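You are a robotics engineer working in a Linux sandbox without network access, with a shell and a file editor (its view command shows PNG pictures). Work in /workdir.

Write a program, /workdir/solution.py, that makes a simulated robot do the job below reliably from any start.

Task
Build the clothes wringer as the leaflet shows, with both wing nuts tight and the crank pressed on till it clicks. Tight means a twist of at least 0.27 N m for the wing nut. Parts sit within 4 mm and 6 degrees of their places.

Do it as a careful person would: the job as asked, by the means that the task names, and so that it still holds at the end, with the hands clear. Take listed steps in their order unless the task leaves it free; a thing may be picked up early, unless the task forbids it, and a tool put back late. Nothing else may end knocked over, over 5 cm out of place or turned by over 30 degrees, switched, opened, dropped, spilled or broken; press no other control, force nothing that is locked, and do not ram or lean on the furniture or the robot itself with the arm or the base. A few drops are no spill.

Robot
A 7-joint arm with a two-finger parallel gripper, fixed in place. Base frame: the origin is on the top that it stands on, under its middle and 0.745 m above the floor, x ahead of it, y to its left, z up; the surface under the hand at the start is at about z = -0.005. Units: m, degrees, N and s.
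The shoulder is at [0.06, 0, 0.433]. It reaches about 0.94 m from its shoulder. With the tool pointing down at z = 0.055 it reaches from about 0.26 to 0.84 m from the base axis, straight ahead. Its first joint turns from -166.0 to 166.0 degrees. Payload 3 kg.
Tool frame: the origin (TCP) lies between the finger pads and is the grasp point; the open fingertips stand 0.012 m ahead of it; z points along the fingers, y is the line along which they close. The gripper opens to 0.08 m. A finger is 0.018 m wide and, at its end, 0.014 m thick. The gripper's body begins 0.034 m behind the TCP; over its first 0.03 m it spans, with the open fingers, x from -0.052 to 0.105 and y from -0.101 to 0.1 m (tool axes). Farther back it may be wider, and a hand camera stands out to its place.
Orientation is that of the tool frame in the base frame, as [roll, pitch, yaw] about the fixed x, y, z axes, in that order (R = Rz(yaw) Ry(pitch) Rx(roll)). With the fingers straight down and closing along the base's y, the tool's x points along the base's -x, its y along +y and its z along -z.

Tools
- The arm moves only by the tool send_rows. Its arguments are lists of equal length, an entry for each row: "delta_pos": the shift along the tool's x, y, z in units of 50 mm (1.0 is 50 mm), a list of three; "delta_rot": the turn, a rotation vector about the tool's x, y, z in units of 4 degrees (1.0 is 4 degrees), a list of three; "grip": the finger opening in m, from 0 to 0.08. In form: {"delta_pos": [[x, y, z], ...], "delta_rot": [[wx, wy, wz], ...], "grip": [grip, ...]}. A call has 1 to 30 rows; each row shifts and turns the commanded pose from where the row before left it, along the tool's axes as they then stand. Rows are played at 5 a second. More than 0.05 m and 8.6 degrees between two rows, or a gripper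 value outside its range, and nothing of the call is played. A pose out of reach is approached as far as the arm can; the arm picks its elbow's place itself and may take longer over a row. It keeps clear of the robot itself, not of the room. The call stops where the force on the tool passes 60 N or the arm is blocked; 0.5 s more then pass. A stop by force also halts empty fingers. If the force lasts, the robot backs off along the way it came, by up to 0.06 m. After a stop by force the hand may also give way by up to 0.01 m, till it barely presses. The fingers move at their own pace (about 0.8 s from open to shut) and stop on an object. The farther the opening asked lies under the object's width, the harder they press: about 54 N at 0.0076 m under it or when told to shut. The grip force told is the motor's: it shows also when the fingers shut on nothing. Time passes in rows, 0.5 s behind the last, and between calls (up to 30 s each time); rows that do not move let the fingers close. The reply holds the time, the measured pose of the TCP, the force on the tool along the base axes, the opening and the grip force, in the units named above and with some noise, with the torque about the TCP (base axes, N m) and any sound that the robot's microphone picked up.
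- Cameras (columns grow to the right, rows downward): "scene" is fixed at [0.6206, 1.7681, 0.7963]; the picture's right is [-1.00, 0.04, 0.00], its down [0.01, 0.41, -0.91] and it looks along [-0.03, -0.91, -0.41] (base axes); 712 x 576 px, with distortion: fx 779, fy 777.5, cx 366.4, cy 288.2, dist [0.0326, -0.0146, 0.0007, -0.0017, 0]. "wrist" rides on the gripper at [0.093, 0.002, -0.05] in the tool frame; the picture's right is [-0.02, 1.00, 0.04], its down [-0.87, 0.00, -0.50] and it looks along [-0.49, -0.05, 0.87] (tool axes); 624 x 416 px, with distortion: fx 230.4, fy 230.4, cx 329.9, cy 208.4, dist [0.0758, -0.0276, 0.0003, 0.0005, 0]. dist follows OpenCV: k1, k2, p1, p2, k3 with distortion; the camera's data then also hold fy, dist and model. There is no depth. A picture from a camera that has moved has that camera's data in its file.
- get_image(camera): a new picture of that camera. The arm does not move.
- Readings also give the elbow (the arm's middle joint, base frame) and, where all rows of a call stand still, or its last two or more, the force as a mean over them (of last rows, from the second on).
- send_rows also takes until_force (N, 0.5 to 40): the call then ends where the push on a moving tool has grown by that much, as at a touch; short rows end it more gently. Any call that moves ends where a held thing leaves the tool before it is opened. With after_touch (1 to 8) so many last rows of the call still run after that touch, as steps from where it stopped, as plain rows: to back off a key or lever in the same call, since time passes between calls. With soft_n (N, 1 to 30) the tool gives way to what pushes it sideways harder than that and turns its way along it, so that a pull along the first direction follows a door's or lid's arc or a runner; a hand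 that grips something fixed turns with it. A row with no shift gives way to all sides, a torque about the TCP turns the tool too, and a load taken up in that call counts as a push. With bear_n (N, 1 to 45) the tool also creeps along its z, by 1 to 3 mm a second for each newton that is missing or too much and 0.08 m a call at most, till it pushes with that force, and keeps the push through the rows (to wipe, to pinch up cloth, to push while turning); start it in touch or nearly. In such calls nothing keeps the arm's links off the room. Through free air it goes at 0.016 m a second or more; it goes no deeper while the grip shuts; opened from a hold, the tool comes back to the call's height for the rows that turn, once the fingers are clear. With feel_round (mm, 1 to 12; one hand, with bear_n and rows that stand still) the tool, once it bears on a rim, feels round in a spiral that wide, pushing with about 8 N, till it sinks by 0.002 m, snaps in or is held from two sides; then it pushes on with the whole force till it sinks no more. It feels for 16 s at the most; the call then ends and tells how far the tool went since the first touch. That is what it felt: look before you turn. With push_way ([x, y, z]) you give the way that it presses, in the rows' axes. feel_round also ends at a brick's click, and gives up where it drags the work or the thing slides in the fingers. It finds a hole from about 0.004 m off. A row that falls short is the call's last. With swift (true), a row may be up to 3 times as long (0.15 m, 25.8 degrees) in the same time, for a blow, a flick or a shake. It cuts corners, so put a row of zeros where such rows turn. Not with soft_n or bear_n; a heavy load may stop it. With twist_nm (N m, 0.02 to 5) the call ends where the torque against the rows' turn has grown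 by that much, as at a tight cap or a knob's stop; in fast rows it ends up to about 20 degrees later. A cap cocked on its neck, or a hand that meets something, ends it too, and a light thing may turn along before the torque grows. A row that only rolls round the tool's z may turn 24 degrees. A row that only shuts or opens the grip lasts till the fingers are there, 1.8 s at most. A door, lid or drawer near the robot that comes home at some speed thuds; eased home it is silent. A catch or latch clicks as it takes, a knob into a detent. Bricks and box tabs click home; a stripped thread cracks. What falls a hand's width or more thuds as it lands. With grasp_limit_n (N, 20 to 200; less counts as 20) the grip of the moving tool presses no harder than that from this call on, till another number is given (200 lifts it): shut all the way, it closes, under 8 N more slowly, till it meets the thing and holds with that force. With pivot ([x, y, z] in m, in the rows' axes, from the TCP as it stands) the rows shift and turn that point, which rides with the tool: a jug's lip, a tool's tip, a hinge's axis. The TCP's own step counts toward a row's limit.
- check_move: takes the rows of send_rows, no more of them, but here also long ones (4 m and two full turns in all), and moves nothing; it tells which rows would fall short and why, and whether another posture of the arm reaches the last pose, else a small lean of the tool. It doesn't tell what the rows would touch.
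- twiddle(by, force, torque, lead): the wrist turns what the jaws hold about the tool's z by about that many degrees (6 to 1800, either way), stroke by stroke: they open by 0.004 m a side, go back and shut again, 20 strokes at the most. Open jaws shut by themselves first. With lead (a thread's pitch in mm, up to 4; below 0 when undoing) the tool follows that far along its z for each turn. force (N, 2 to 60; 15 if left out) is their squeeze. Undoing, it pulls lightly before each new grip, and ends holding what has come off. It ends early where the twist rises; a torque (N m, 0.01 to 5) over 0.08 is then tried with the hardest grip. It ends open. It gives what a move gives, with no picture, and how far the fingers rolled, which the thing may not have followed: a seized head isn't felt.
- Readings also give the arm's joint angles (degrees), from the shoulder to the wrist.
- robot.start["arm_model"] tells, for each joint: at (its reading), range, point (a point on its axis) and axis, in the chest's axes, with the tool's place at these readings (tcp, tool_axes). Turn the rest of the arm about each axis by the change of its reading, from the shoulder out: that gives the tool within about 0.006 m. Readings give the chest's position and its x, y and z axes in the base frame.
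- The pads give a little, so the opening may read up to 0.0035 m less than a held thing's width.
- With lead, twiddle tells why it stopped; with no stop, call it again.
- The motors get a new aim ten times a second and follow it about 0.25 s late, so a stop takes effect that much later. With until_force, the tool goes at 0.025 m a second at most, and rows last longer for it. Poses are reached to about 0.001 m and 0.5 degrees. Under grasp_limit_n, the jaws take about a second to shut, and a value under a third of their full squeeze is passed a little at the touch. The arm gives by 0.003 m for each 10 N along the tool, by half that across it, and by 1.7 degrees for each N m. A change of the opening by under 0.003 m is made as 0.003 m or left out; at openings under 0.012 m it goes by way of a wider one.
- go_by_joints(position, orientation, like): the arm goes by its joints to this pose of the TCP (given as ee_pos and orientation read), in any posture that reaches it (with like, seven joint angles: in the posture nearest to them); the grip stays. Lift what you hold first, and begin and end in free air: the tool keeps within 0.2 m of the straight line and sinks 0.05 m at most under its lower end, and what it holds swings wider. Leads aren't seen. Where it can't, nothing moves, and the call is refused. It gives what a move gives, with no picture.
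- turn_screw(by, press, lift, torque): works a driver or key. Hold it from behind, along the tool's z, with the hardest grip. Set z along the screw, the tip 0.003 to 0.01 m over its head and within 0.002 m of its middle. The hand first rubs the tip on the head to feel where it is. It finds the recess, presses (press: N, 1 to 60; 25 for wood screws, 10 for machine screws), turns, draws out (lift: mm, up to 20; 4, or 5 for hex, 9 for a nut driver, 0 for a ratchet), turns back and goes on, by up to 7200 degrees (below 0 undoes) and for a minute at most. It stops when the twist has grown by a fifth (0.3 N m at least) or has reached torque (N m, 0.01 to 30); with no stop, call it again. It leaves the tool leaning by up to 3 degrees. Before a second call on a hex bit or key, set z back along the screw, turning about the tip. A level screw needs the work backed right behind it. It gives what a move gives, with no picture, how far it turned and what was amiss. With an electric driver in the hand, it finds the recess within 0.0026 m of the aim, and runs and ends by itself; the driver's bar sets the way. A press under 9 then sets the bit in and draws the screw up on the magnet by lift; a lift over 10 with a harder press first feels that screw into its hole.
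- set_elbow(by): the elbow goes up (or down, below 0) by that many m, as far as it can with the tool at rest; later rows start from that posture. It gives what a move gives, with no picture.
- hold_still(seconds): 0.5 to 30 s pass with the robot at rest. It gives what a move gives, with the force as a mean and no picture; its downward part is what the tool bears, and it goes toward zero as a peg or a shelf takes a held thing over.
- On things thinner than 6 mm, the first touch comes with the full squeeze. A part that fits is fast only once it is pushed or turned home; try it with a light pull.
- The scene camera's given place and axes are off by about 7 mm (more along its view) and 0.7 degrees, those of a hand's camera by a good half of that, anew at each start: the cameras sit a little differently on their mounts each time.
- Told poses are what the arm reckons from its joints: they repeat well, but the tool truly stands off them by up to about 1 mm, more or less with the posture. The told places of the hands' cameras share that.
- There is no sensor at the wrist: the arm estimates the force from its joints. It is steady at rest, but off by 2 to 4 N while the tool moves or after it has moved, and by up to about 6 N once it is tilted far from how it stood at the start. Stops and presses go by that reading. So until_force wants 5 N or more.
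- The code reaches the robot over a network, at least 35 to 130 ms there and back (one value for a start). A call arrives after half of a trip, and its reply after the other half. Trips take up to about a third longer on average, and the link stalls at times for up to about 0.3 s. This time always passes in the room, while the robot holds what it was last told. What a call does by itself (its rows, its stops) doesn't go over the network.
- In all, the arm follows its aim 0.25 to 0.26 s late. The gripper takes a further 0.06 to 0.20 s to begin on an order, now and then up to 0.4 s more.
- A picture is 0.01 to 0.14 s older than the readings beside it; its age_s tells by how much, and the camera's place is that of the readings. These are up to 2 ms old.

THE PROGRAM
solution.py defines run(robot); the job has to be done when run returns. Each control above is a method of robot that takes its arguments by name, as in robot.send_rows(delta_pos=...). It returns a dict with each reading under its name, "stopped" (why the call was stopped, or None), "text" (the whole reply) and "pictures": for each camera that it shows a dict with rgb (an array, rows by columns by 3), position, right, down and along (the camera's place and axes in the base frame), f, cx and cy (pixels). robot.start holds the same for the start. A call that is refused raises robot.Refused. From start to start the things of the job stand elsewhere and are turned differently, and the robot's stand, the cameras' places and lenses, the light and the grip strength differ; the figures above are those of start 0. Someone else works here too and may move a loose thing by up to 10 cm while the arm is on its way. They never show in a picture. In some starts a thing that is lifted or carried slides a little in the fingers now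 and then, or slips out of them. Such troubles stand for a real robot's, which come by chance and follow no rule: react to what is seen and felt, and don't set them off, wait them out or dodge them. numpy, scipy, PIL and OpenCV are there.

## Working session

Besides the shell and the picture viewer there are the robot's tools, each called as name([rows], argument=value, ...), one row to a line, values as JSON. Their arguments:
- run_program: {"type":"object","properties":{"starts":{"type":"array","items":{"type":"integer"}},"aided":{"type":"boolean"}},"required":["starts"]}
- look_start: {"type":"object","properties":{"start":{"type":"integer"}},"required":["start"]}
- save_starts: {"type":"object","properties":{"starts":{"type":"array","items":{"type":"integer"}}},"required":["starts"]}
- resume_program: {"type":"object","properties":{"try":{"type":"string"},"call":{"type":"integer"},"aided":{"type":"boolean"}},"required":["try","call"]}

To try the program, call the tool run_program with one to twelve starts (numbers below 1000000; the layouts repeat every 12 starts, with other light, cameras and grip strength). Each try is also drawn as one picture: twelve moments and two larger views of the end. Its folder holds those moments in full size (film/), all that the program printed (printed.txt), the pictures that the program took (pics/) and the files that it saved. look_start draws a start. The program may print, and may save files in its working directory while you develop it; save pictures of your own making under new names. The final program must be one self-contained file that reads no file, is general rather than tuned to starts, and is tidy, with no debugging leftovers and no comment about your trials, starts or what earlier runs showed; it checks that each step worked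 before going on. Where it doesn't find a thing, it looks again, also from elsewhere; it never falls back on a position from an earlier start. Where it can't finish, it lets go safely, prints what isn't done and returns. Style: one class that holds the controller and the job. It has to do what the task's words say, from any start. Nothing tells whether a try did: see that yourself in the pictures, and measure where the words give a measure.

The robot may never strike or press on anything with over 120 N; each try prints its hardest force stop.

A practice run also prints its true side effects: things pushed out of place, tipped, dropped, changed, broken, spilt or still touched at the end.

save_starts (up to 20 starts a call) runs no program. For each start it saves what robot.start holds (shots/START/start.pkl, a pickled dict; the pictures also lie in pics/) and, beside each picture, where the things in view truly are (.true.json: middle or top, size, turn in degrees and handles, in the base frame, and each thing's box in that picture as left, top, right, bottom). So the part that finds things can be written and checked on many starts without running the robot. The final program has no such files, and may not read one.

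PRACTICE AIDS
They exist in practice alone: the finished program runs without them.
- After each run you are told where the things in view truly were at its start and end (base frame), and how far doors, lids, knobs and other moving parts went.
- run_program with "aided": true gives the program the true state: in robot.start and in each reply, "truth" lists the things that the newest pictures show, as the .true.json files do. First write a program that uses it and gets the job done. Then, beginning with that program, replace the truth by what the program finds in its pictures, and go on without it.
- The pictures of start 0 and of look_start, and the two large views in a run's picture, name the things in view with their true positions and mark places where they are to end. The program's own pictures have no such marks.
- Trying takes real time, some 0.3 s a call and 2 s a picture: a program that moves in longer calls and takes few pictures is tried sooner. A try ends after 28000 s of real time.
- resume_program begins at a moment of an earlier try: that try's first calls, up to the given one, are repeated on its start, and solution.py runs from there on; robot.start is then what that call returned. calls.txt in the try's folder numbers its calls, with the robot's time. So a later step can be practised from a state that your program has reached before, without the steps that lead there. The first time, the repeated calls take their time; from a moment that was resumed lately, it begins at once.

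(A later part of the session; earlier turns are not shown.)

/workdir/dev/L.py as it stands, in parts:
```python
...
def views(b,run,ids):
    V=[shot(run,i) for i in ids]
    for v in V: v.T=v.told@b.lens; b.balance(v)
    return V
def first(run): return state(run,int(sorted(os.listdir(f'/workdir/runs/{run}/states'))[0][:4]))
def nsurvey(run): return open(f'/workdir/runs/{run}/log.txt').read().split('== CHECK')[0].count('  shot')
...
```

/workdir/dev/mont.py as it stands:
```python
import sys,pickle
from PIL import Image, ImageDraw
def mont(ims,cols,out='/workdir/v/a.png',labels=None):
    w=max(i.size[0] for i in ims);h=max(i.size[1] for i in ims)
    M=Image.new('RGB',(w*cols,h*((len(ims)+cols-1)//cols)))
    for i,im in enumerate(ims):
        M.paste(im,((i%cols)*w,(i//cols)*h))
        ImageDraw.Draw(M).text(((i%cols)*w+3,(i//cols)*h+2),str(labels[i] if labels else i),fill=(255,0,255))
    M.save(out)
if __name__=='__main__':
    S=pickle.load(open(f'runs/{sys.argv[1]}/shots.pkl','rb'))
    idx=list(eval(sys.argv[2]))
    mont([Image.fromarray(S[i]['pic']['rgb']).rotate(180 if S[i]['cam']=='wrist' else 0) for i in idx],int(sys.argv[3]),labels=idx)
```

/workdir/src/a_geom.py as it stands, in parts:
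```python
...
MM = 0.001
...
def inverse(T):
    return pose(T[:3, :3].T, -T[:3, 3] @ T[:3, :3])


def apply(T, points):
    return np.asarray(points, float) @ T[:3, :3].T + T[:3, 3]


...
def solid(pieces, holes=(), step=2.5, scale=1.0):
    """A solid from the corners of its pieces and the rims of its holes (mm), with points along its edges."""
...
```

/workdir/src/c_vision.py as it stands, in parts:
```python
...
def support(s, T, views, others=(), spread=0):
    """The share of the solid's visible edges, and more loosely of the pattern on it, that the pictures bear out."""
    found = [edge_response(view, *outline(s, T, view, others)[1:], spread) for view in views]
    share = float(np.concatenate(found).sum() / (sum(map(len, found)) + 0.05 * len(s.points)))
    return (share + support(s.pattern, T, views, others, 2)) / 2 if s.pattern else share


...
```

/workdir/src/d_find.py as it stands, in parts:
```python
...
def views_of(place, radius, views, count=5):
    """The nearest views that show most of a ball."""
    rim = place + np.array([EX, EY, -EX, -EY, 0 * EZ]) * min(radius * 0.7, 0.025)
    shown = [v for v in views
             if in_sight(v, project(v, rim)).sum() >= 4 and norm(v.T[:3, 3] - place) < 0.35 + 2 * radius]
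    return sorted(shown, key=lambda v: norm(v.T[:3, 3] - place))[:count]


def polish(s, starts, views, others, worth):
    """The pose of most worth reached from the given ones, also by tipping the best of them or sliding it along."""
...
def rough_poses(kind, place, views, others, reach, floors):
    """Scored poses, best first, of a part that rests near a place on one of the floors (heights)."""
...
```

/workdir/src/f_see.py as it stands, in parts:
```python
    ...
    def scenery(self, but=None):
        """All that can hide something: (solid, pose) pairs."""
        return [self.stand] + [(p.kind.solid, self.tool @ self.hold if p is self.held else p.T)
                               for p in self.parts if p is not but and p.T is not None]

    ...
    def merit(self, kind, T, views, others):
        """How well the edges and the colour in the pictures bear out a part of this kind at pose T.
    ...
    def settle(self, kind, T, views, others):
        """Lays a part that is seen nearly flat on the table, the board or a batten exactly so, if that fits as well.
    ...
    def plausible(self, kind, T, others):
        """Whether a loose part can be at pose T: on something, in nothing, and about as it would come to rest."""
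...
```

```bash
cd /workdir && md5sum solution.py bak/solution_050.py && ls src dev && cat dev/e1.py && diff -r bak/src_050 src
```

```text
a794ccb497e952b7e00a9a79da1cf4a2  solution.py
a794ccb497e952b7e00a9a79da1cf4a2  bak/solution_050.py
dev:
L.py
base.py
cal.py
cal007.pkl
cams0.pkl
cams9.pkl
confA.pkl
confB.pkl
d_bar.py
d_frame.py
d_hand.py
d_mat.py
d_pad.py
d_parts.py
d_ped.py
devlib.py
dims.py
e1.py
e2.py
ed.py
ev.sh
ev2.sh
final_run.py
fit0_0.pkl
fit0_1.pkl
fit0_10.pkl
fit0_11.pkl
fit0_3.pkl
fit0_4.pkl
fit0_5.pkl
fit0_6.pkl
fit0_7.pkl
fit0_8.pkl
fit0_9.pkl
fit1_0.pkl
fit1_1.pkl
fit1_10.pkl
fit1_11.pkl
fit1_3.pkl
fit1_4.pkl
fit1_5.pkl
fit1_6.pkl
fit1_7.pkl
fit1_8.pkl
fit1_9.pkl
fp.py
fr.pkl
ld.py
lg.sh
ln.sh
mont.py
nu.py
ov.sh
par.sh
probe_s.pkl
resume.txt
rough.pkl
run_drop.py
run_main.py
run_survey.py
run_toss.py
run_x.py
sl.py
t.py
t_cal.py
t_cal2.py
t_conf.py
t_find.py
t_find0.py
t_hold.py
t_loop.py
t_pan.py
t_plan.py
t_scale.py
t_seek.py
t_sf.py
t_sl2.py
t_stat.py
t_sv.py
t_whole.py
takes.py
tiles.py

src:
a_geom.py
b_shapes.py
b_tkinds.py
c_vision.py
d_find.py
e_arm.py
f_see.py
g_plan.py
h_act.py
exec(open('/workdir/dev/L.py').read())
for run,name in (('051_start307','nut'),('051_start309','shelf'),('049_start85','bar')):
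    b=first(run); V=views(b,run,range(1,nsurvey(run)+1)); k=b.kinds[name]
    print(run,[(p.kind.name,(apply(inverse(b.site),p.T[:3,3])/MM).round()) for p in b.parts if p.kind is k and p.T is not None])
    order=list(b.kinds)
    for p in b.parts:
        if order.index(p.kind.name)>=order.index(name): p.T=None
    others=b.scenery()
    for pl in b.likely_places(k,V,others,18 if not k.large else 6):
        m,T=b.fit_at(k,pl,V,others)
        print('  ',(apply(inverse(b.site),pl)/MM).round(),round(m,2),T is not None and (b.terms,(apply(inverse(b.site),T[:3,3])/MM).round()))
diff -r bak/src_050/e_arm.py src/e_arm.py
21c21
<         self.heard, self.askew = "", False
---
>         self.heard, self.askew, self.idle_twists = "", False, [0.05]
diff -r bak/src_050/f_see.py src/f_see.py
108c108
<         Far from the board the table may end and the floor show, so places there count less.
---
>         Beyond the board the table may end and the floor show, so the best places on the board are always among them.
126,127c126,131
<         peaks = np.argwhere((best == ndimage.maximum_filter(best, 5)) & (best > max(0.01, 0.15 * best.max())))
<         return [points[i, j] for i, j in sorted(peaks, key=lambda p: -best[p[0], p[1]])[:count]]
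---
>         on_board, chosen = (np.abs(x) < BOARD_X[1]) & (y > BOARD_Y[0]) & (y < BOARD_Y[1]), set()
>         peaks = best * (best == ndimage.maximum_filter(best, 5))
>         for scores in (peaks, peaks * on_board):
>             cells = map(tuple, np.argwhere(scores > max(0.01, 0.15 * scores.max())))
>             chosen.update(sorted(cells, key=lambda cell: -best[cell])[:count])
>         return [points[cell] for cell in sorted(chosen)]
149,153c153,164
<         """Lays a part that is seen nearly flat on the table, the board or a batten exactly so, if that fits as well."""
<         s = kind.solid
<         down = nearest_rest(kind, T)
<         flat, best = about(apply(T, s.middle), swing(down, -EZ)) @ T, (support(s, T, views, others) - 0.05, T)
<         for floor, (under, _) in zip(self.floors, (self.table, self.board, self.rests)):
---
>         """Lays a part that is seen nearly flat on the table, the board or a batten exactly so, if that fits as well.
> 
>         It may fit a good deal worse if the part would otherwise be sunk into what it lies on.
>         """
>         def height(P, *things):
>             return min(distance(thing[0], apply(inverse(self.site) @ P, s.points)).min() for thing in things)
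> 
>         s, down = kind.solid, nearest_rest(kind, T)
>         sunk = ramp(height(T, self.table, self.board), -1.5 * MM, -4 * MM)
>         best = support(s, T, views, others) - 0.05 - 0.15 * sunk, T
>         flat = about(apply(T, s.middle), swing(down, -EZ)) @ T
>         for floor, under in zip(self.floors, (self.table, self.board, self.rests)):
157,159c168
<                 local = apply(inverse(self.site) @ laid, s.points)
<                 clear = min(distance(thing[0], local).min() for thing in (self.board, self.rests)) > -1.5 * MM
<                 if clear and distance(under, local).min() < 1.5 * MM:
---
>                 if height(laid, self.board, self.rests) > -1.5 * MM and height(laid, under) < 1.5 * MM:
295c304,308
<         """Looks for lost parts round where they last were; for one of the given kind, also all over the table."""
---
>         """Looks for lost parts round where they last were.
> 
>         Given the kind that is needed next, it also looks all over the table: while none of that kind is known, and
>         once for any other missing part, which the hand might otherwise run into.
>         """
306c319
<                 place, part.near = np.r_[part.near[:2], self.floors[1]], None
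---
>                 place, part.near, part.sought = np.r_[part.near[:2], self.floors[1]], None, False
308,310c321,329
<         if kind and not self.loose(kind):
<             self.grip, kind.hunts = 0.08, kind.hunts + 1
<             aside = 35 * turn(EZ, 130 * kind.hunts)[:2, 0]
---
>         missing = [part for part in self.parts if kind and part.T is None
>                    and (not part.sought or part.kind is kind and not self.loose(kind))]
>         for part in missing:
>             part.sought = True
>         for name in {part.kind.name for part in missing}:
>             self.kinds[name].hunts += 1
>         if missing:
>             self.grip = 0.08
>             aside = 35 * turn(EZ, 130 * sum(other.hunts for other in self.kinds.values()))[:2, 0]
diff -r bak/src_050/h_act.py src/h_act.py
321c321
<     def snug(self, idle):
---
>     def snug(self):
329c329
<             twists.append(self.reply["moment"][2] - np.mean(idle))
---
>             twists.append(self.reply["moment"][2] - np.mean(self.idle_twists))
347c347
<         tight, sweep, idle = False, 90 - self.posture(at).roll, [0.05] * 4
---
>         tight, sweep = False, 90 - self.posture(at).roll
350,351c350,351
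<             count = int(np.ceil(sweep / (15 if at[2, 3] - hub[2, 3] > home + 2 * pitch else 6)))
<             sink = min(pitch * sweep / 360, at[2, 3] - hub[2, 3] - home)
---
>             left = at[2, 3] - hub[2, 3] - home
>             count, sink = int(np.ceil(sweep / (15 if left > 2 * pitch else 6))), min(pitch * sweep / 360, left)
355,356c355,356
<             if turned and self.reply["moment"][2] < 0.35:
<                 idle.append(self.reply["moment"][2])
---
>             if turned and (left > 2 * pitch or self.reply["moment"][2] < np.mean(self.idle_twists) + 0.3):
>                 self.idle_twists.append(self.reply["moment"][2])
358c358
<                 tight = self.snug(idle)
---
>                 tight = self.snug()
393c393
<         for _ in range(24):
---
>         for _ in range(32):
418c418
<             self.parts = [Record(kind=kind, T=None, seat=None, near=None, felt=False, confirmed=False)
---
>             self.parts = [Record(kind=kind, T=None, seat=None, near=None, felt=False, confirmed=False, sought=False)
```

```bash
cd /workdir && grep -n -i -B1 -A3 "MISSING" /tmp/sv_all.txt | cut -c1-220 | head -60; cat dev/t_sv.py
```

```text
11-030_start29 57 [] pan:.93 top:.89 bar:.84/.44 dri:.82/.33 she:.84 for:.85/.85 gui:.02/.02/.39 cra:.71 nut:.74/.70 blo:.69/.69/.33 was:.87/.82/.82 spr:.73/.69/.44
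12:030_start35 61 ['MISSING crank'] pan:.91/.88 top:.88/.42 bar:.89/.85 dri:.82 she:.96 for:.84/.79 gui:.03/.01/.40 cra:.32 nut:.76/.75 blo:.73/.61/.30 was:.85/.83/.35 spr:.77/.73/.40
13-031_start36 68 [] pan:.95/.95 top:.86/.36 bar:.86/.84 dri:.80 she:.96/.51 for:.87/.82 gui:.01/.92/.39 cra:.64 nut:.81/.81 blo:.73/.70 was:.81/.80/.80 spr:.75/.69/.46
14-031_start42 71 [] pan:.87 top:.84/.43 bar:.87/.85 dri:.75 she:.97/.36 for:.82/.79 gui:.99/.97/.43 cra:.75 nut:.76/.64 blo:.69/.69/.38 was:.74/.62/.34 spr:.73/.72/.39
15-031_start37 60 [] pan:.92/.91 top:.85 bar:.83/.32 dri:.77 she:.89 for:.79/.76/.36 gui:.99/.83/.34 cra:.64 nut:.78/.76 blo:.64/.59/.44 was:.81/.76/.76 spr:.76/.74/.33
--
83-051_start305 61 [] pan:.91 top:.83 bar:.81/.48 dri:.78 she:.85/.42 for:.82/.80 gui:.98/.97/.33 cra:.70/.31 nut:.70/.61 blo:.70/.66/.36 was:.82/.69/.32 spr:.78/.76/.39
84:051_start311 62 ['MISSING crank'] pan:.89/.87 top:.88 bar:.87/.45 dri:.80 she:.00/.37 for:.83/.80 gui:.98/.97/.36 cra:.30 nut:.75/.72 blo:.73/.61 was:.89/.84/.83 spr:.72/.65/.48
from L import *
for run in sys.argv[1:]:
    b=first(run); old=[(p.kind.name,p.T) for p in b.parts]; b.mirages=[]; b.rounds=0
    V=views(b,run,range(1,nsurvey(run)+1))
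    for p in b.parts: p.T=None
    t=time.time(); ms=[]
    for kind in b.kinds.values():
        b.search(kind,V); ms.append(kind.name[:3]+':'+'/'.join(f'{f[0]:.2f}'[1:] for f in b.found[:kind.count+1]))
    tr=[x for i in range(1,nsurvey(run)+1) for x in meta(run,i)['truth'] or []]
    out=[]
    for p in b.parts:
        if p.T is None: out.append('MISSING '+p.kind.name); continue
        c=apply(p.T,p.kind.solid.middle)
        d=min([norm((c-np.array(x['centre']))[:2]) for x in tr if nm(x)==p.kind.name] or [0])
        d2=min([norm(c-apply(T,p.kind.solid.middle)) for n,T in old if n==p.kind.name and T is not None] or [1])
        if max(d,d2)>.003: out.append(f'{p.kind.name} true{d/MM:.0f} old{d2/MM:.0f}')
    print(run,round(time.time()-t),out,' '.join(ms),flush=True)
```

```bash
cd /workdir && sed -n 95,235p src/f_see.py; cat dev/L.py
```

```text
    def scenery(self, but=None):
        """All that can hide something: (solid, pose) pairs."""
        return [self.stand] + [(p.kind.solid, self.tool @ self.hold if p is self.held else p.T)
                               for p in self.parts if p is not but and p.T is not None]

    def explained(self, kind, view, others):
        """The pixels whose colour is owed to other things; the shelf's are left out if the part can lie on it."""
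        return covered(view, [thing for thing in others if kind.large or thing[0] is not self.kinds["shelf"].solid])

    def likely_places(self, kind, views, others, count):
        """The places where the pictures agree most on something of the kind's colour that isn't known yet.

        Beyond the board the table may end and the floor show, so the best places on the board are always among them.
        """
        x, y = np.meshgrid(np.arange(-600, 620, 4.0), np.arange(-258, 260, 4.0))
        best = np.zeros(x.shape)
        for z in (8, 24) if kind.large else (0, 9, 17):
            points = apply(self.site, np.stack([x, y, 0 * x + z], -1) * MM)
            votes, weights = np.zeros(x.shape), np.full(x.shape, 0.15)
            for view in views:
                pixels = project(view, points)
                nearness = np.minimum(0.22 / np.linalg.norm(points - view.T[:3, 3], axis=2), 1)
                weight = in_sight(view, pixels) * nearness ** 3
                unknown = 1 - sample(self.explained(kind, view, others).astype(np.uint8), pixels)
                votes += weight * unknown * sample(colour_map(view, kind.colour.split()[0]), pixels) / 255
                weights += weight * (0.3 + 0.7 * unknown)
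            open_table = ((y < 112) | (x > 170)) & (np.linalg.norm(points[..., :2], axis=2) > 0.21)
            near, wide = (ndimage.gaussian_filter((votes / weights) ** 2 * open_table, kind.solid.radius / MM / k,
                                                  mode="constant") for k in (12, 5))
            best = np.maximum(best, (near - 0.8 * wide) * (1 - 0.6 * ramp(x, 520, 580)))
        on_board, chosen = (np.abs(x) < BOARD_X[1]) & (y > BOARD_Y[0]) & (y < BOARD_Y[1]), set()
        peaks = best * (best == ndimage.maximum_filter(best, 5))
        for scores in (peaks, peaks * on_board):
            cells = map(tuple, np.argwhere(scores > max(0.01, 0.15 * scores.max())))
            chosen.update(sorted(cells, key=lambda cell: -best[cell])[:count])
        return [points[cell] for cell in sorted(chosen)]

    def merit(self, kind, T, views, others):
        """How well the edges and the colour in the pictures bear out a part of this kind at pose T.

        A washer that is seen edge on looks like any line, so such pictures don't count.
        """
        s, inside, around = kind.solid, [], []
        views = [view for view in views if kind.name != "washer" or abs(unit((view.T - T)[:3, 3]) @ T[:3, 2]) > 0.25]
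        if not views:
            self.terms = ()  # DEV
            return 0.0
        for view in views:
            colour = colour_map(view, kind.colour) * ~self.explained(kind, view, others)
            inside.append(colour[silhouette(view, s, T) & view.free])
            around.append(colour[silhouette(view, s, T, 7) & ~silhouette(view, s, T, 3) & view.free])
        fill, spill = (sum(c.sum(dtype=float) for c in cs) / 255 / (sum(map(len, cs)) + 1) for cs in (inside, around))
        self.terms = (round(support(s, T, views, others + self.ground), 2), round(float(fill), 2), round(float(spill), 2))  # DEV
        edges = support(s, T, views, others + self.ground)
        return edges * min(1, (0.7 if kind.large else 0.3) + 2.5 * fill) + 0.25 * (fill - spill)

    def settle(self, kind, T, views, others):
        """Lays a part that is seen nearly flat on the table, the board or a batten exactly so, if that fits as well.

        It may fit a good deal worse if the part would otherwise be sunk into what it lies on.
        """
        def height(P, *things):
            return min(distance(thing[0], apply(inverse(self.site) @ P, s.points)).min() for thing in things)

        s, down = kind.solid, nearest_rest(kind, T)
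        sunk = ramp(height(T, self.table, self.board), -1.5 * MM, -4 * MM)
        best = support(s, T, views, others) - 0.05 - 0.15 * sunk, T
        flat = about(apply(T, s.middle), swing(down, -EZ)) @ T
        for floor, under in zip(self.floors, (self.table, self.board, self.rests)):
            laid = shift(EZ * (floor - apply(flat, s.corners)[:, 2].min())) @ flat
            if abs(laid[2, 3] - flat[2, 3]) < 7 * MM and angle(down, -EZ) < 25:
                laid = refine(s, laid, views, (2, 1.3, 0.9, 0.6), others, LEVEL)
                if height(laid, self.board, self.rests) > -1.5 * MM and height(laid, under) < 1.5 * MM:
                    best = max(best, (support(s, laid, views, others), laid), key=lambda found: found[0])
        return best[1]

    def plausible(self, kind, T, others):
        """Whether a loose part can be at pose T: on something, in nothing, and about as it would come to rest."""
        s, middle = kind.solid, apply(T, kind.solid.middle)
        inside = any(distance(other, apply(inverse(P), middle)[None])[0] < 0 for other, P in others + [self.rests])
        nearest = min(gap((s, T), thing, 0.01) for thing in self.fixed[:4] + others)
        afloat = abs(nearest) > (7 if kind.large else 4.5) * MM
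        lean = 40 if not kind.large else 33 if len(kind.rests) == 1 else 55
        return not inside and not afloat and angle(nearest_rest(kind, T), -EZ) < lean

    def fit_at(self, kind, place, views, others):
        """The merit and pose of the best fit of a loose part near a place."""
        def worth(T):
            """A large part's outline is much the same either way up, so what its top adds counts extra."""
            return support(s, T, views, hiding) * (1 + 0.08 * T[2, 2] * kind.large) + self.plausible(kind, T, others)

        s, views, hiding = kind.solid, views_of(place, kind.solid.radius, views), others + self.ground
        if len(views) < 2:
            return 0.0, None
        reach = max(0.009, s.radius * (0.8 if kind.name == "crank" else 0.45))
        floors = self.floors[0] + np.arange(7) * 4.7 * MM
        rough = [T for _, T in rough_poses(kind, place, views[:4], others, reach, floors)]
        fits = [polish(s, rough[:6], views, hiding, worth)]
        if not kind.large:
            fits = [self.settle(kind, T, views, hiding) for T in fits + rough[:3]]
        return max(((self.merit(kind, T, views, others), T) for T in fits if self.plausible(kind, T, others)),
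                   key=lambda found: found[0], default=(0.0, None))

    def enough(self, kind):
        """The merit from which on a part counts as found; it is less after each hunt for it over the whole table."""
        return (0.55 if kind.large else 0.43) - 0.07 * min(kind.hunts, 2)

    def search(self, kind, views):
        """Finds the missing parts of a kind anywhere on the table; places that have misled before count less."""
        def doubt(T):
            middle = apply(T, kind.solid.middle)
            return 0.15 * sum(other is kind and norm(middle - place) < 8 * MM for other, place in self.mirages)

        others = self.scenery()
        count = (3 if kind.large else 5 if kind.colour in ("red", "yellow") else 9) * (2 if kind.hunts else 1)
        found = [self.fit_at(kind, place, views, others) for place in self.likely_places(kind, views, others, count)]
        found = sorted(((merit - doubt(T), T) for merit, T in found if merit > 0.3), key=lambda f: -f[0])
        self.found = list(found)  # DEV
        for part in self.parts:
            if part.kind is kind and part.T is None and found and found[0][0] > self.enough(kind):
                part.T = found[0][1]
                middle = apply(part.T, kind.solid.middle)
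                found = [f for f in found if norm(apply(f[1], kind.solid.middle) - middle) > 13 * MM]

    def look_round(self, place, height, count=4):
        """Pictures of a place from several sides, from that height over it or from as near there as the arm can."""
        def lowest(heading):
            options = (self.stance(x, y - front, z + height + up, heading)
                       for up in range(0, 200, 25) for front in (0, 0.6 * up + 30))
            return next((T for T in options if self.strain(T) < 8 and self.room(T) >= FREE_AIR), None)

        over = np.r_[unit(place[:2]) * np.clip(norm(place[:2]), 0.42, 0.8), place[2]]
        x, y, z = apply(inverse(self.site), over) / MM
        stances = [T for T in map(lowest, (190, 270, 350, 90, 230, 310)) if T is not None][:count]
        now = self.lean_and_heading(self.aim)[1]
        stances.sort(key=lambda T: self.lean_and_heading(T)[1])
        if stances and now > np.mean([self.lean_and_heading(T)[1] for T in stances]):
            stances.reverse()
        return [self.picture() for T in stances if self.travel(T)]

import sys,pickle,glob,json,time,os
sys.path.insert(0,'/workdir/dev')
from mont import mont, Image
for _f in sorted(glob.glob('/workdir/src/*.py')): exec(compile(open(_f).read(),_f,'exec')) if not os.path.basename(_f)[0] in 'efghijk' else None
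exec(compile(''.join(open(_f).read() for _f in sorted(glob.glob('/workdir/src/[e-k]_*.py'))),'cls','exec'))
np.set_printoptions(precision=2,suppress=True,linewidth=220)
def log(*a): print(*a)
def shot(run,n):
    d=pickle.load(open(f'/workdir/runs/{run}/shots/{n:03d}.pkl','rb')); p=d['pic']; p['rgb']=cv2.imdecode(p['rgb'],1)
    v=make_view(p); v.tool=v.told@inverse(d['mount']); v.T=v.told@d['lens']; v.opening=d['opening']; v.mount=d['mount']; v.id=n; v.q=d['q']; v.lens=d['lens']
    return v
def shots(run): return [shot(run,i+1) for i in range(len(glob.glob(f'/workdir/runs/{run}/shots/*.pkl')))]
def truth(k):
    return json.load(open(glob.glob(f'/workdir/shots/{k}/pics/*scene.true.json')[0]))
def overlay(v,items,zoom=1,centre=None,rad=None,size=300,colour=(255,0,255),gamma=.8,occl=True):
    if centre is None:
        h,w=v.rgb.shape[:2]; M=np.array([[-zoom,0,(w-1)*zoom],[0,-zoom,(h-1)*zoom]],float); sz=(int(w*zoom),int(h*zoom))
    else:
        uv=project(v,centre); r=rad*v.f/max(.02,(centre-v.T[:3,3])@v.T[:3,2]); z=size/(2*r); M=np.array([[-z,0,size/2+uv[0]*z],[0,-z,size/2+uv[1]*z]]); sz=(size,size)
    im=cv2.warpAffine(v.rgb,M,sz,flags=cv2.INTER_CUBIC); im=(255*(im/255.)**gamma).astype(np.uint8)
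    for i,(s,T) in enumerate(items):
        _,px,n=outline(s,T,v,[o for j,o in enumerate(items) if j!=i] if occl else ())
        for p,q in zip(px@M[:,:2].T+M[:,2],n):
            t=np.array([-q[1],q[0]])*1.0; cv2.line(im,tuple(((p-t)*16).astype(int)),tuple(((p+t)*16).astype(int)),colour,1,cv2.LINE_AA,4)
    return Image.fromarray(im)
def load7(k):
    V=shots(f'007_start{k}'); F,sc,lens=pickle.load(open('/workdir/dev/cal007.pkl','rb'))[k]
    for v in V: v.T=v.told@lens; v.lens=lens
    return V,F,sc
K7=[0,1,3,4,5,6,7,8,9,10,11]

def ortho(V,F,z,x0=-560,x1=560,y0=-300,y1=260,res=1.25,ticks=True):
    X,Y=np.meshgrid(np.arange(x0,x1,res),np.arange(y1,y0,-res)); P=apply(F,np.stack([X,Y,np.full_like(X,z)],-1)*MM); A=[]
    for v in V:
        px=project(v,P); a=sample(v.rgb,px).astype(np.float32); d=P-v.T[:3,3]; a[~in_sight(v,px)|(np.linalg.norm(d,axis=-1)>-2*d[...,2])]=np.nan; A.append(a)
    A=np.sort(np.array(A),0); n=(~np.isnan(A)).sum(0); im=np.nan_to_num(np.take_along_axis(A,(np.maximum(n-1,0)//2)[None],0)[0]).astype(np.uint8).copy()
    if ticks:
      for x in range(-500,600,100):
        for y in range(-300,500,100): cv2.drawMarker(im,(int((x-x0)/res),int((y1-y)/res)),(255,0,0),0,6)
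    return Image.fromarray(im)
def fitdims(build,P,free,inst,sigmas=(3,2,1.5,1,.7,.6,.6),posew=.3,step=2):
    for sg in sigmas:
        pc,ho=build(Record(**P)); c0=np.vstack(pc+[h for h,_ in ho]); D=[]
        for k in free:
            a,b=build(Record(**{**P,k:P[k]+.01})); D.append((np.vstack(a+[h for h,_ in b])-c0)/.01*MM)
        n=len(free)+6*len(inst); Js=[];Pl=[];Tr=[]
        for i,o in enumerate(inst):
            s=o.s=solid(pc,ho,step=step,scale=o.scale); f,g,sh=s.src; o.mid=apply(o.T,s.middle)
            for v in o.views:
                seen=outline(s,o.T,v,getattr(o,'others',()))
                if not len(seen[0]): continue
                idx=v.index[v.kept]; e=edge_terms(v,*seen,sg); J=np.zeros((len(idx),n))
                for k,d in enumerate(D): J[:,k]=(((d[f]*(1-sh)+d[g]*sh)[idx]@o.T[:3,:3].T*o.scale)*e.gain).sum(1)
                b=len(free)+6*i; J[:,b:b+3]=e.gain*MM; J[:,b+3:b+6]=np.cross(e.points-o.mid,e.gain)*.01
                Js.append(J);Pl.append(e.place);Tr.append(e.trust)
        J=np.vstack(Js);Pl=np.vstack(Pl);Tr=np.vstack(Tr);x=np.zeros(n)
        reg=np.ones(n)*posew; reg[:len(free)]=max(1,20*(sg-1)**2)
        for it in range(6):
            w,r=match_steps(Pl,Tr,J@x,sg); x=np.linalg.solve((J.T*w)@J+np.diag(reg),J.T@(w*r))
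        for k,name in enumerate(free): P[name]=P[name]+float(x[k])
        for i,o in enumerate(inst):
            b=len(free)+6*i; o.T=shift(x[b:b+3]*MM)@about(o.mid,pose(rotation(x[b+3:b+6]*.01),0))@o.T
    print('w',w.mean().round(3),'rms',np.sqrt((w*(r-J@x)**2).sum()/w.sum()).round(3),{k:round(P[k],2) for k in free})
    for o in inst: o.s=solid(*build(Record(**P)),step=step,scale=o.scale)
    return P

NM={'drip pan':'pan','top bar':'bar','feed shelf':'shelf','bearing fork':'fork','pressure block':'block','cloth guide':'guide'}
def nm(t): return NM.get(t['name'],t['name'].split()[-1] if 'roller' not in t['name'] else t['name'])
def builder7(k):
    V,F,sc=load7(k); b=WringerBuilder(Record(start=pickle.load(open(f'/workdir/runs/007_start{k}/info.pkl','rb'))['start'])); b.scale,b.lens=sc,V[0].lens; b.set_scene(F); b.steps=b.seats()
    for v in V: b.balance(v)
    return b,V
def why(b,T,opening,things):
    a=b.posture(T); r=[]
    if not np.isfinite(b.strain(T)): r.append(f'arm(b{a.bend:.0f},s{a.spare/MM:.0f})')
    names=['table','board','frame','rests','robot','back']+[next(p.kind.name for p in b.parts if p.T is t[1]) for t in things[6:]]
    for n,piece,least in zip('PFF',b.hand(T,opening),(2.5,.4,.4)):
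        for m,t in zip(names,things):
            g=gap(piece,t,.005)/MM
            if g<least: r.append(f'{n}:{m}{g:.1f}')
    return ','.join(r[:3]) or 'OK'
def whypick(b,p,most=10):
    R=[]
    for g in p.kind.grasps:
        for T in lookalikes(p.kind,p.T):
            H=T@g.G; l=angle(H[:3,2],-EZ)
            if l<60 and (abs(H[2,1])<.3 or p.kind.name in('bar','block','crank')): R.append(f'w{g.width/MM:.0f}l{l*np.sign(H[2,0]):.0f} '+why(b,H,g.width+.006,b.obstacles(p)))
    print(p.kind.name,apply(inverse(b.frame),p.T[:3,3])/MM,'down',-p.T[2,:3],' | '.join(sorted(R,key=len)[:most]))
def state(run,call=None):
    f=f'/workdir/runs/{run}/states/{call:04d}.pkl' if call else sorted(glob.glob(f'/workdir/runs/{run}/states/*.pkl'))[-1]
    b=WringerBuilder.__new__(WringerBuilder); b.__dict__.update(pickle.load(open(f,'rb'))[0]); F=b.frame; b.set_scene(b.site); b.frame=F;  b.fixed[2]=b.stand=(b.stand[0],F)
    for p in b.parts+b.steps: p.kind=b.kinds[p.kind.name]; p.felt=p.confirmed=p.sought=False
    b.body=solid([b.palm.pieces[0]/MM],step=50); b.doubted=[]
    return b
def meta(run,n): return pickle.load(open(f'/workdir/runs/{run}/shots/{n:03d}.pkl','rb'))
def at_shot(run,n,b=None):
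    b=b or state(run); d=meta(run,n); b.frame=d['frame']; b.fixed[2]=b.stand=(b.stand[0],b.frame); b.tool=b.aim=d['tool']; b.opening=b.grip=d['opening']; b.hold=d['hold']; b.held=None; b.mirages=[]; b.shunned=[]; b.doubted=[]; b.joints=d["q"]
    for p,(nme,T,st) in zip(b.parts,d['parts']): p.T=T; p.seat=st or None; p.near=None
    if d['held']: b.held=b.parts[d['heldi']] if 'heldi' in d else [p for p in b.parts if p.kind.name==d['held'] and not p.seat][0]
    return b
def views(b,run,ids):
    V=[shot(run,i) for i in ids]
    for v in V: v.T=v.told@b.lens; b.balance(v)
    return V
def first(run): return state(run,int(sorted(os.listdir(f'/workdir/runs/{run}/states'))[0][:4]))
def nsurvey(run): return open(f'/workdir/runs/{run}/log.txt').read().split('== CHECK')[0].count('  shot')
exec('def describe'+open('/workdir/dev/devlib.py').read().split('def describe')[1].split('def show')[0])
def pics(run):
    """(call, time, picture) of a final-build run"""
    C=[l.split() for l in open(f'/workdir/runs/{run}/calls.txt') if 'get_image' in l]
    P=sorted(glob.glob(f'/workdir/runs/{run}/pics/*wrist.png'),key=lambda f:int(f.split('/')[-1].split('_')[0]))[1:]
    return [(int(c[0]),float(c[1]),p) for c,p in zip(C,P)]
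def fview(b,p,opening=.08):
    v=make_view({**json.load(open(p[:-3]+'json')),'rgb':np.array(Image.open(p).convert('RGB'))}); v.T,v.tool,v.opening,v.id=v.told@b.lens,v.told@inverse(b.mount),opening,0; b.balance(v); return v
def rebuild(run):
    b=WringerBuilder(Record(start=pickle.load(open(f'/workdir/shots/{run.split("start")[1]}/start.pkl','rb')))); P=pics(run)
    b.approach_frame=lambda a:fview(b,P[0][2]); b.look_from=lambda s:[fview(b,p[2]) for p in P[1:14]]
    V=b.find_frame(0); b.steps=b.seats(); b.parts=[Record(kind=k,T=None,seat=None,near=None,felt=False,confirmed=False,sought=False) for k in b.kinds.values() for _ in range(k.count)]
    return b,V,P
def true_error(*a): return ''
def show(*a): pass
```

```bash
cd /workdir/dev && sed -i "s/^for run,name in .*/for run,name in (('051_start311','crank'),('030_start35','crank')):/" e1.py && timeout 500 python e1.py | cut -c1-200
```

```text
051_start311 [('crank', array([ 162., -252.,    0.]))]
   [ 156. -242.   17.] 0.0 False
   [ 280. -238.   17.] 0.21 ((0.12, 0.57, 0.41), array([ 261., -251.,   -8.]))
   [  44. -170.   17.] 0.11 ((0.17, 0.0, 0.04), array([  47., -148.,    9.]))
   [ 228. -154.   17.] 0.0 False
   [ 132. -142.   17.] 0.0 False
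   [-164.  -94.   17.] 0.0 False
   [-240.  -78.   17.] 0.0 False
   [272. -42.  17.] 0.06 ((0.15, 0.04, 0.06), array([250., -31.,   9.]))
   [-172.  -26.   17.] 0.11 ((0.13, 0.16, 0.07), array([-113.,  -39.,   14.]))
   [-380.  -14.   17.] 0.0 False
   [132.  18.  17.] 0.0 False
   [-240.   22.   17.] 0.0 False
   [-164.   34.   17.] 0.13 ((0.15, 0.21, 0.19), array([-153.,   28.,    1.]))
   [-368.   54.   17.] 0.3 ((0.32, 0.21, 0.05), array([-332.,    4.,   17.]))
   [196.  66.  17.] 0.09 ((0.17, 0.04, 0.06), array([221.,  38.,   3.]))
   [328. 118.  17.] 0.17 ((0.09, 0.23, 0.17), array([343., 113.,   1.]))
030_start35 [('crank', array([ 158., -255.,   -1.]))]
   [ 152. -246.   17.] 0.0 False
   [ 276. -242.   17.] 0.22 ((0.18, 0.35, 0.25), array([ 261., -250.,  -11.]))
   [  44. -166.   17.] 0.11 ((0.25, 0.03, 0.07), array([  47., -148.,    9.]))
   [ 220. -150.   17.] 0.28 ((0.28, 0.42, 0.43), array([ 234., -168.,   -4.]))
   [ 124. -146.   17.] 0.31 ((0.29, 0.47, 0.35), array([ 155., -131.,   18.]))
   [-172.  -98.   17.] 0.0 False
   [-240.  -58.   17.] 0.0 False
   [-376.  -18.   17.] 0.0 False
   [-164.  -14.   17.] 0.0 False
   [-236.   18.   17.] 0.0 False
   [-168.   38.   17.] 0.0 False
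   [-368.   50.   17.] 0.13 ((0.34, 0.05, 0.1), array([-369.,   -4.,   17.]))
   [328. 118.  17.] 0.25 ((0.1, 0.38, 0.16), array([315., 117.,  -1.]))
```

```bash
cd /workdir/dev && cat > e2.py <<'E'
exec(open('/workdir/dev/L.py').read())
for run,name,pl in (('051_start311','crank',(156,-242,17)),('030_start35','crank',(152,-246,17))):
    b=first(run); V=views(b,run,range(1,nsurvey(run)+1)); kind=b.kinds[name]
    old=[p.T for p in b.parts if p.kind is kind][0]; s=kind.solid
    loc=lambda T:(apply(inverse(b.site),apply(T,s.middle))/MM).round()
    print(run,'old middle',loc(old),'large',kind.large,'radius',s.radius/MM,'floors',np.array(b.floors)/MM)
    order=list(b.kinds)
    for p in b.parts:
        if order.index(p.kind.name)>=order.index(name): p.T=None
    others=b.scenery(); place=apply(b.site,np.array(pl)*MM)
    vs=views_of(place,s.radius,V); hiding=others+b.ground
    print(' views',[v.id for v in vs],'at old',[v.id for v in views_of(apply(old,s.middle),s.radius,V)],'merit old',b.merit(kind,old,vs,others) if vs else None,b.plausible(kind,old,others))
    if len(vs)<2: continue
    rough=[T for _,T in rough_poses(kind,place,vs[:4],others,s.radius*.8,b.floors[0]+np.arange(7)*4.7*MM)]
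    w=lambda T:support(s,T,vs,hiding)+b.plausible(kind,T,others)
    for T in [polish(s,rough[:6],vs,hiding,w)]+rough[:3]:
        T2=b.settle(kind,T,vs,hiding)
        print('  ',loc(T),round(support(s,T,vs,hiding),2),b.plausible(kind,T,others),'->',loc(T2),round(support(s,T2,vs,hiding),2),b.plausible(kind,T2,others))
E
timeout 500 python e2.py | cut -c1-220; grep -n "def views_of" -A14 ../src/*.py | cut -c1-170; grep -n "crank" ../runs/051_start311/log.txt | head -5 | cut -c1-200
```

```text
051_start311 old middle [ 137. -227.    7.] large False radius 41.62957759583336 floors [-2.65  6.74 14.54]
 views [7] at old [7, 10, 2] merit old 0.7565527719880214 True
030_start35 old middle [ 135. -228.    5.] large False radius 41.53487364084135 floors [-2.42  6.95 14.73]
 views [7] at old [12, 7, 10] merit old 0.7308981042186613 True
../src/d_find.py:35:def views_of(place, radius, views, count=5):
../src/d_find.py-36-    """The nearest views that show most of a ball."""
../src/d_find.py-37-    rim = place + np.array([EX, EY, -EX, -EY, 0 * EZ]) * min(radius * 0.7, 0.025)
../src/d_find.py-38-    shown = [v for v in views
../src/d_find.py-39-             if in_sight(v, project(v, rim)).sum() >= 4 and norm(v.T[:3, 3] - place) < 0.35 + 2 * radius]
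../src/d_find.py-40-    return sorted(shown, key=lambda v: norm(v.T[:3, 3] - place))[:count]
../src/d_find.py-41-
../src/d_find.py-42-
../src/d_find.py-43-def polish(s, starts, views, others, worth):
../src/d_find.py-44-    """The pose of most worth reached from the given ones, also by tipping the best of them or sliding it along."""
../src/d_find.py-45-    def fitted(T):
../src/d_find.py-46-        T = refine(s, T, views, (2.5, 2, 1.5, 1, 0.7), others)
../src/d_find.py-47-        return worth(T), T
../src/d_find.py-48-
../src/d_find.py-49-    best = max(map(fitted, starts), key=lambda found: found[0])
89:  review crank 2 0.65
129:  review crank 2 0.62
168:  review crank 1 0.57
434:  review crank 1 0.66
578:  review crank 2 0.64
```

```bash
cd /workdir/dev && sed 's#/workdir/src#/workdir/bak/src_050#g' L.py > /tmp/L_old.py && sed "s#/workdir/dev/L.py#/tmp/L_old.py#" e1.py > /tmp/e1_old.py && timeout 500 python /tmp/e1_old.py | cut -c1-200 | grep -v False | head -20; sed -n 296,345p ../src/f_see.py; sed -n 408,470p ../src/h_act.py
```

```text
051_start311 [('crank', array([ 162., -252.,    0.]))]
   [328. 118.  17.] 0.17 ((0.09, 0.23, 0.17), array([343., 113.,   1.]))
   [-164.   34.   17.] 0.13 ((0.15, 0.21, 0.19), array([-153.,   28.,    1.]))
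   [ 280. -238.   17.] 0.21 ((0.12, 0.57, 0.41), array([ 261., -251.,   -8.]))
   [-172.  -26.   17.] 0.11 ((0.13, 0.16, 0.07), array([-113.,  -39.,   14.]))
   [-368.   54.   17.] 0.3 ((0.32, 0.21, 0.05), array([-332.,    4.,   17.]))
   [  44. -170.   17.] 0.11 ((0.17, 0.0, 0.04), array([  47., -148.,    9.]))
   [196.  66.  17.] 0.09 ((0.17, 0.04, 0.06), array([221.,  38.,   3.]))
030_start35 [('crank', array([ 158., -255.,   -1.]))]
   [328. 118.  17.] 0.25 ((0.1, 0.38, 0.16), array([315., 117.,  -1.]))
   [ 276. -242.   17.] 0.22 ((0.18, 0.35, 0.25), array([ 261., -250.,  -11.]))
   [-368.   50.   17.] 0.13 ((0.34, 0.05, 0.1), array([-369.,   -4.,   17.]))
   [ 220. -150.   17.] 0.28 ((0.28, 0.42, 0.43), array([ 234., -168.,   -4.]))
   [ 124. -146.   17.] 0.31 ((0.29, 0.47, 0.35), array([ 155., -131.,   18.]))
   [  44. -166.   17.] 0.12 ((0.25, 0.03, 0.07), array([  44., -148.,    5.]))
        """Makes sure how a loose part lies, by close looks from several sides."""
        self.grip, middle = 0.08, apply(part.T, part.kind.solid.middle)
        views = self.look_round(middle, 150 if part.kind.large else 80, 3)
        log("EXAMINE", part.kind.name, len(views))  # DEV
        if len(views) > 1:
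            self.confirm(part, part.T, views)

    def hunt(self, kind=None):
        """Looks for lost parts round where they last were.

        Given the kind that is needed next, it also looks all over the table: while none of that kind is known, and
        once for any other missing part, which the hand might otherwise run into.
        """
        def seek(views):
            self.review(views)
            for other in self.kinds.values():
                if any(p.kind is other and p.T is None for p in self.parts):
                    self.search(other, views)
                    log("SEEK", other.name, len(views), [(round(f[0], 2), apply(inverse(self.site), f[1][:3, 3]) / MM) for f in self.found[:3]])  # DEV

        for part in self.parts:
            if part.T is None and part.near is not None:
                self.grip = 0.08
                place, part.near, part.sought = np.r_[part.near[:2], self.floors[1]], None, False
                seek(self.look_round(place, 200 if part.kind.large else 125))
        missing = [part for part in self.parts if kind and part.T is None
                   and (not part.sought or part.kind is kind and not self.loose(kind))]
        for part in missing:
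            part.sought = True
        for name in {part.kind.name for part in missing}:
            self.kinds[name].hunts += 1
        if missing:
            self.grip = 0.08
            aside = 35 * turn(EZ, 130 * sum(other.hunts for other in self.kinds.values()))[:2, 0]
            seek(self.look_from([(x + aside[0], y + aside[1], *rest) for x, y, *rest in SURVEY]))

    def loose(self, kind):
        """The parts of a kind that have been seen and are not fitted yet."""
        return [part for part in self.parts if part.kind is kind and not part.seat and part.T is not None]
                for part in self.loose(seat.kind):
                    if not self.drag(part):
                        self.lose(part)
        return False

    def survey(self):
        """Finds the frame and the parts of the kit; tells whether the frame was found."""
        views = next(filter(None, map(self.find_frame, range(6))), None)
        if views:
            self.steps = self.seats()
            self.parts = [Record(kind=kind, T=None, seat=None, near=None, felt=False, confirmed=False, sought=False)
                          for kind in self.kinds.values() for _ in range(kind.count)]
            for kind in self.kinds.values():
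                self.search(kind, views)
        return bool(views)

    def withdraw(self):
        """Lets go of what is held and takes the hand clear of the work."""
        if self.held:
            self.set_down()
        if self.site is not None:
            self.travel(self.stance(220, -100, 320, 250))

    def build(self):
        """Does the leaflet's steps in their order, as far as they work."""
        if self.survey():
            for seat in self.steps:
                seat.done = self.fit(seat)
                if not seat.done:
                    break

    def report(self):
        """Prints how far the job has come."""
        left = [seat.kind.name for seat in self.steps if not seat.done]
        if not self.steps:
            print("Not done: the wringer's frame wasn't found, so nothing is fitted.")
        elif left:
            print("Not done: still to be fitted are", ", ".join(left))
        else:
            print("The wringer is built: both wing nuts are tight and the crank has clicked on.")
```

```bash
cd /workdir && python - <<'E'
p='src/f_see.py'; t=open(p).read()
a='''        if len(views) < 2:
            return 0.0, None
        reach = max(0.009'''
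assert t.count(a)==1
b='''        s, views, hiding = kind.solid, views_of(place, kind.solid.radius, views), others + self.ground
'''
assert t.count(b)==1
t=t.replace(b,'''        s, hiding = kind.solid, others + self.ground
        views, inward = (views_of(place + step * s.radius * self.site[:3, 1], s.radius, views) for step in (0, 0.5))
        views = views if len(views) > 1 else inward
''')
open(p,'w').write(t)
E
cd dev && (timeout 500 python t_sv.py 051_start311 051_start307 | cut -c1-220 &  timeout 500 python t_sv.py 030_start35 051_start309| cut -c1-220; wait); cat ../mk.sh ../final.sh; cat run_main.py
```

```text
051_start311 105 [] pan:.89/.87 top:.88 bar:.87/.45 dri:.80 she:.00/.37 for:.83/.80 gui:.98/.97/.36 cra:.77/.30 nut:.75/.72 blo:.73/.61 was:.89/.84/.83 spr:.72/.65/.48
051_start307 78 ['nut true0 old102'] pan:.91/.88 top:.85 bar:.77/.43 dri:.75 she:.94 for:.82/.80 gui:.91/.79/.45 cra:.77/.35 nut:.66/.49 blo:.64/.63/.32 was:.82/.76/.43 spr:.70/.67/.44
030_start35 117 [] pan:.91/.88 top:.88/.42 bar:.89/.85 dri:.82 she:.96 for:.84/.79 gui:.03/.01/.40 cra:.74/.32 nut:.76/.75 blo:.73/.61/.30 was:.85/.83/.35 spr:.77/.73/.40
051_start309 83 ['shelf true1 old1000'] pan:.90/.84 top:.87 bar:.71 dri:.76 she:.91 for:.85/.84/.34 gui:.96/.84/.39 cra:.72 nut:.76/.69 blo:.68/.67/.37 was:.74/.73/.72 spr:.71/.71/.45
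#!/bin/bash
# mk.sh [run file] [resume state]
cd /workdir; cat src/*.py dev/devlib.py dev/${1:-run_main}.py > solution.py; [ -n "$2" ] && ls /workdir/runs/$2/states/$(printf %04d $3).pkl > dev/resume.txt; python -c "import ast;ast.parse(open('solution.py').read())"
#!/bin/bash
cd /workdir; cat src/*.py dev/final_run.py | grep -v '# DEV$' > solution.py; python -c "import ast;ast.parse(open('solution.py').read())"; grep -n "log(\"\|DEV\|show(" solution.py; wc -l solution.py; awk 'length>130' solution.py | wc -l
def run(robot):
    b, label = restore(robot)
    try:
        if label is None:
            b.survey()
            log('missing', [p.kind.name for p in b.parts if p.T is None])
        for n, seat in enumerate(b.steps):
            if not seat.done:
                checkpoint(b, n)
                seat.done = b.fit(seat)
                if not seat.done: print('FAILED', n, seat.kind.name); break
        checkpoint(b, 18)
        b.withdraw()
    except Exception:
        log(traceback.format_exc()); print(traceback.format_exc()[-500:])
```

```bash
cd /workdir && ./mk.sh run_main && wc -l solution.py
```

```text
2212 solution.py
```

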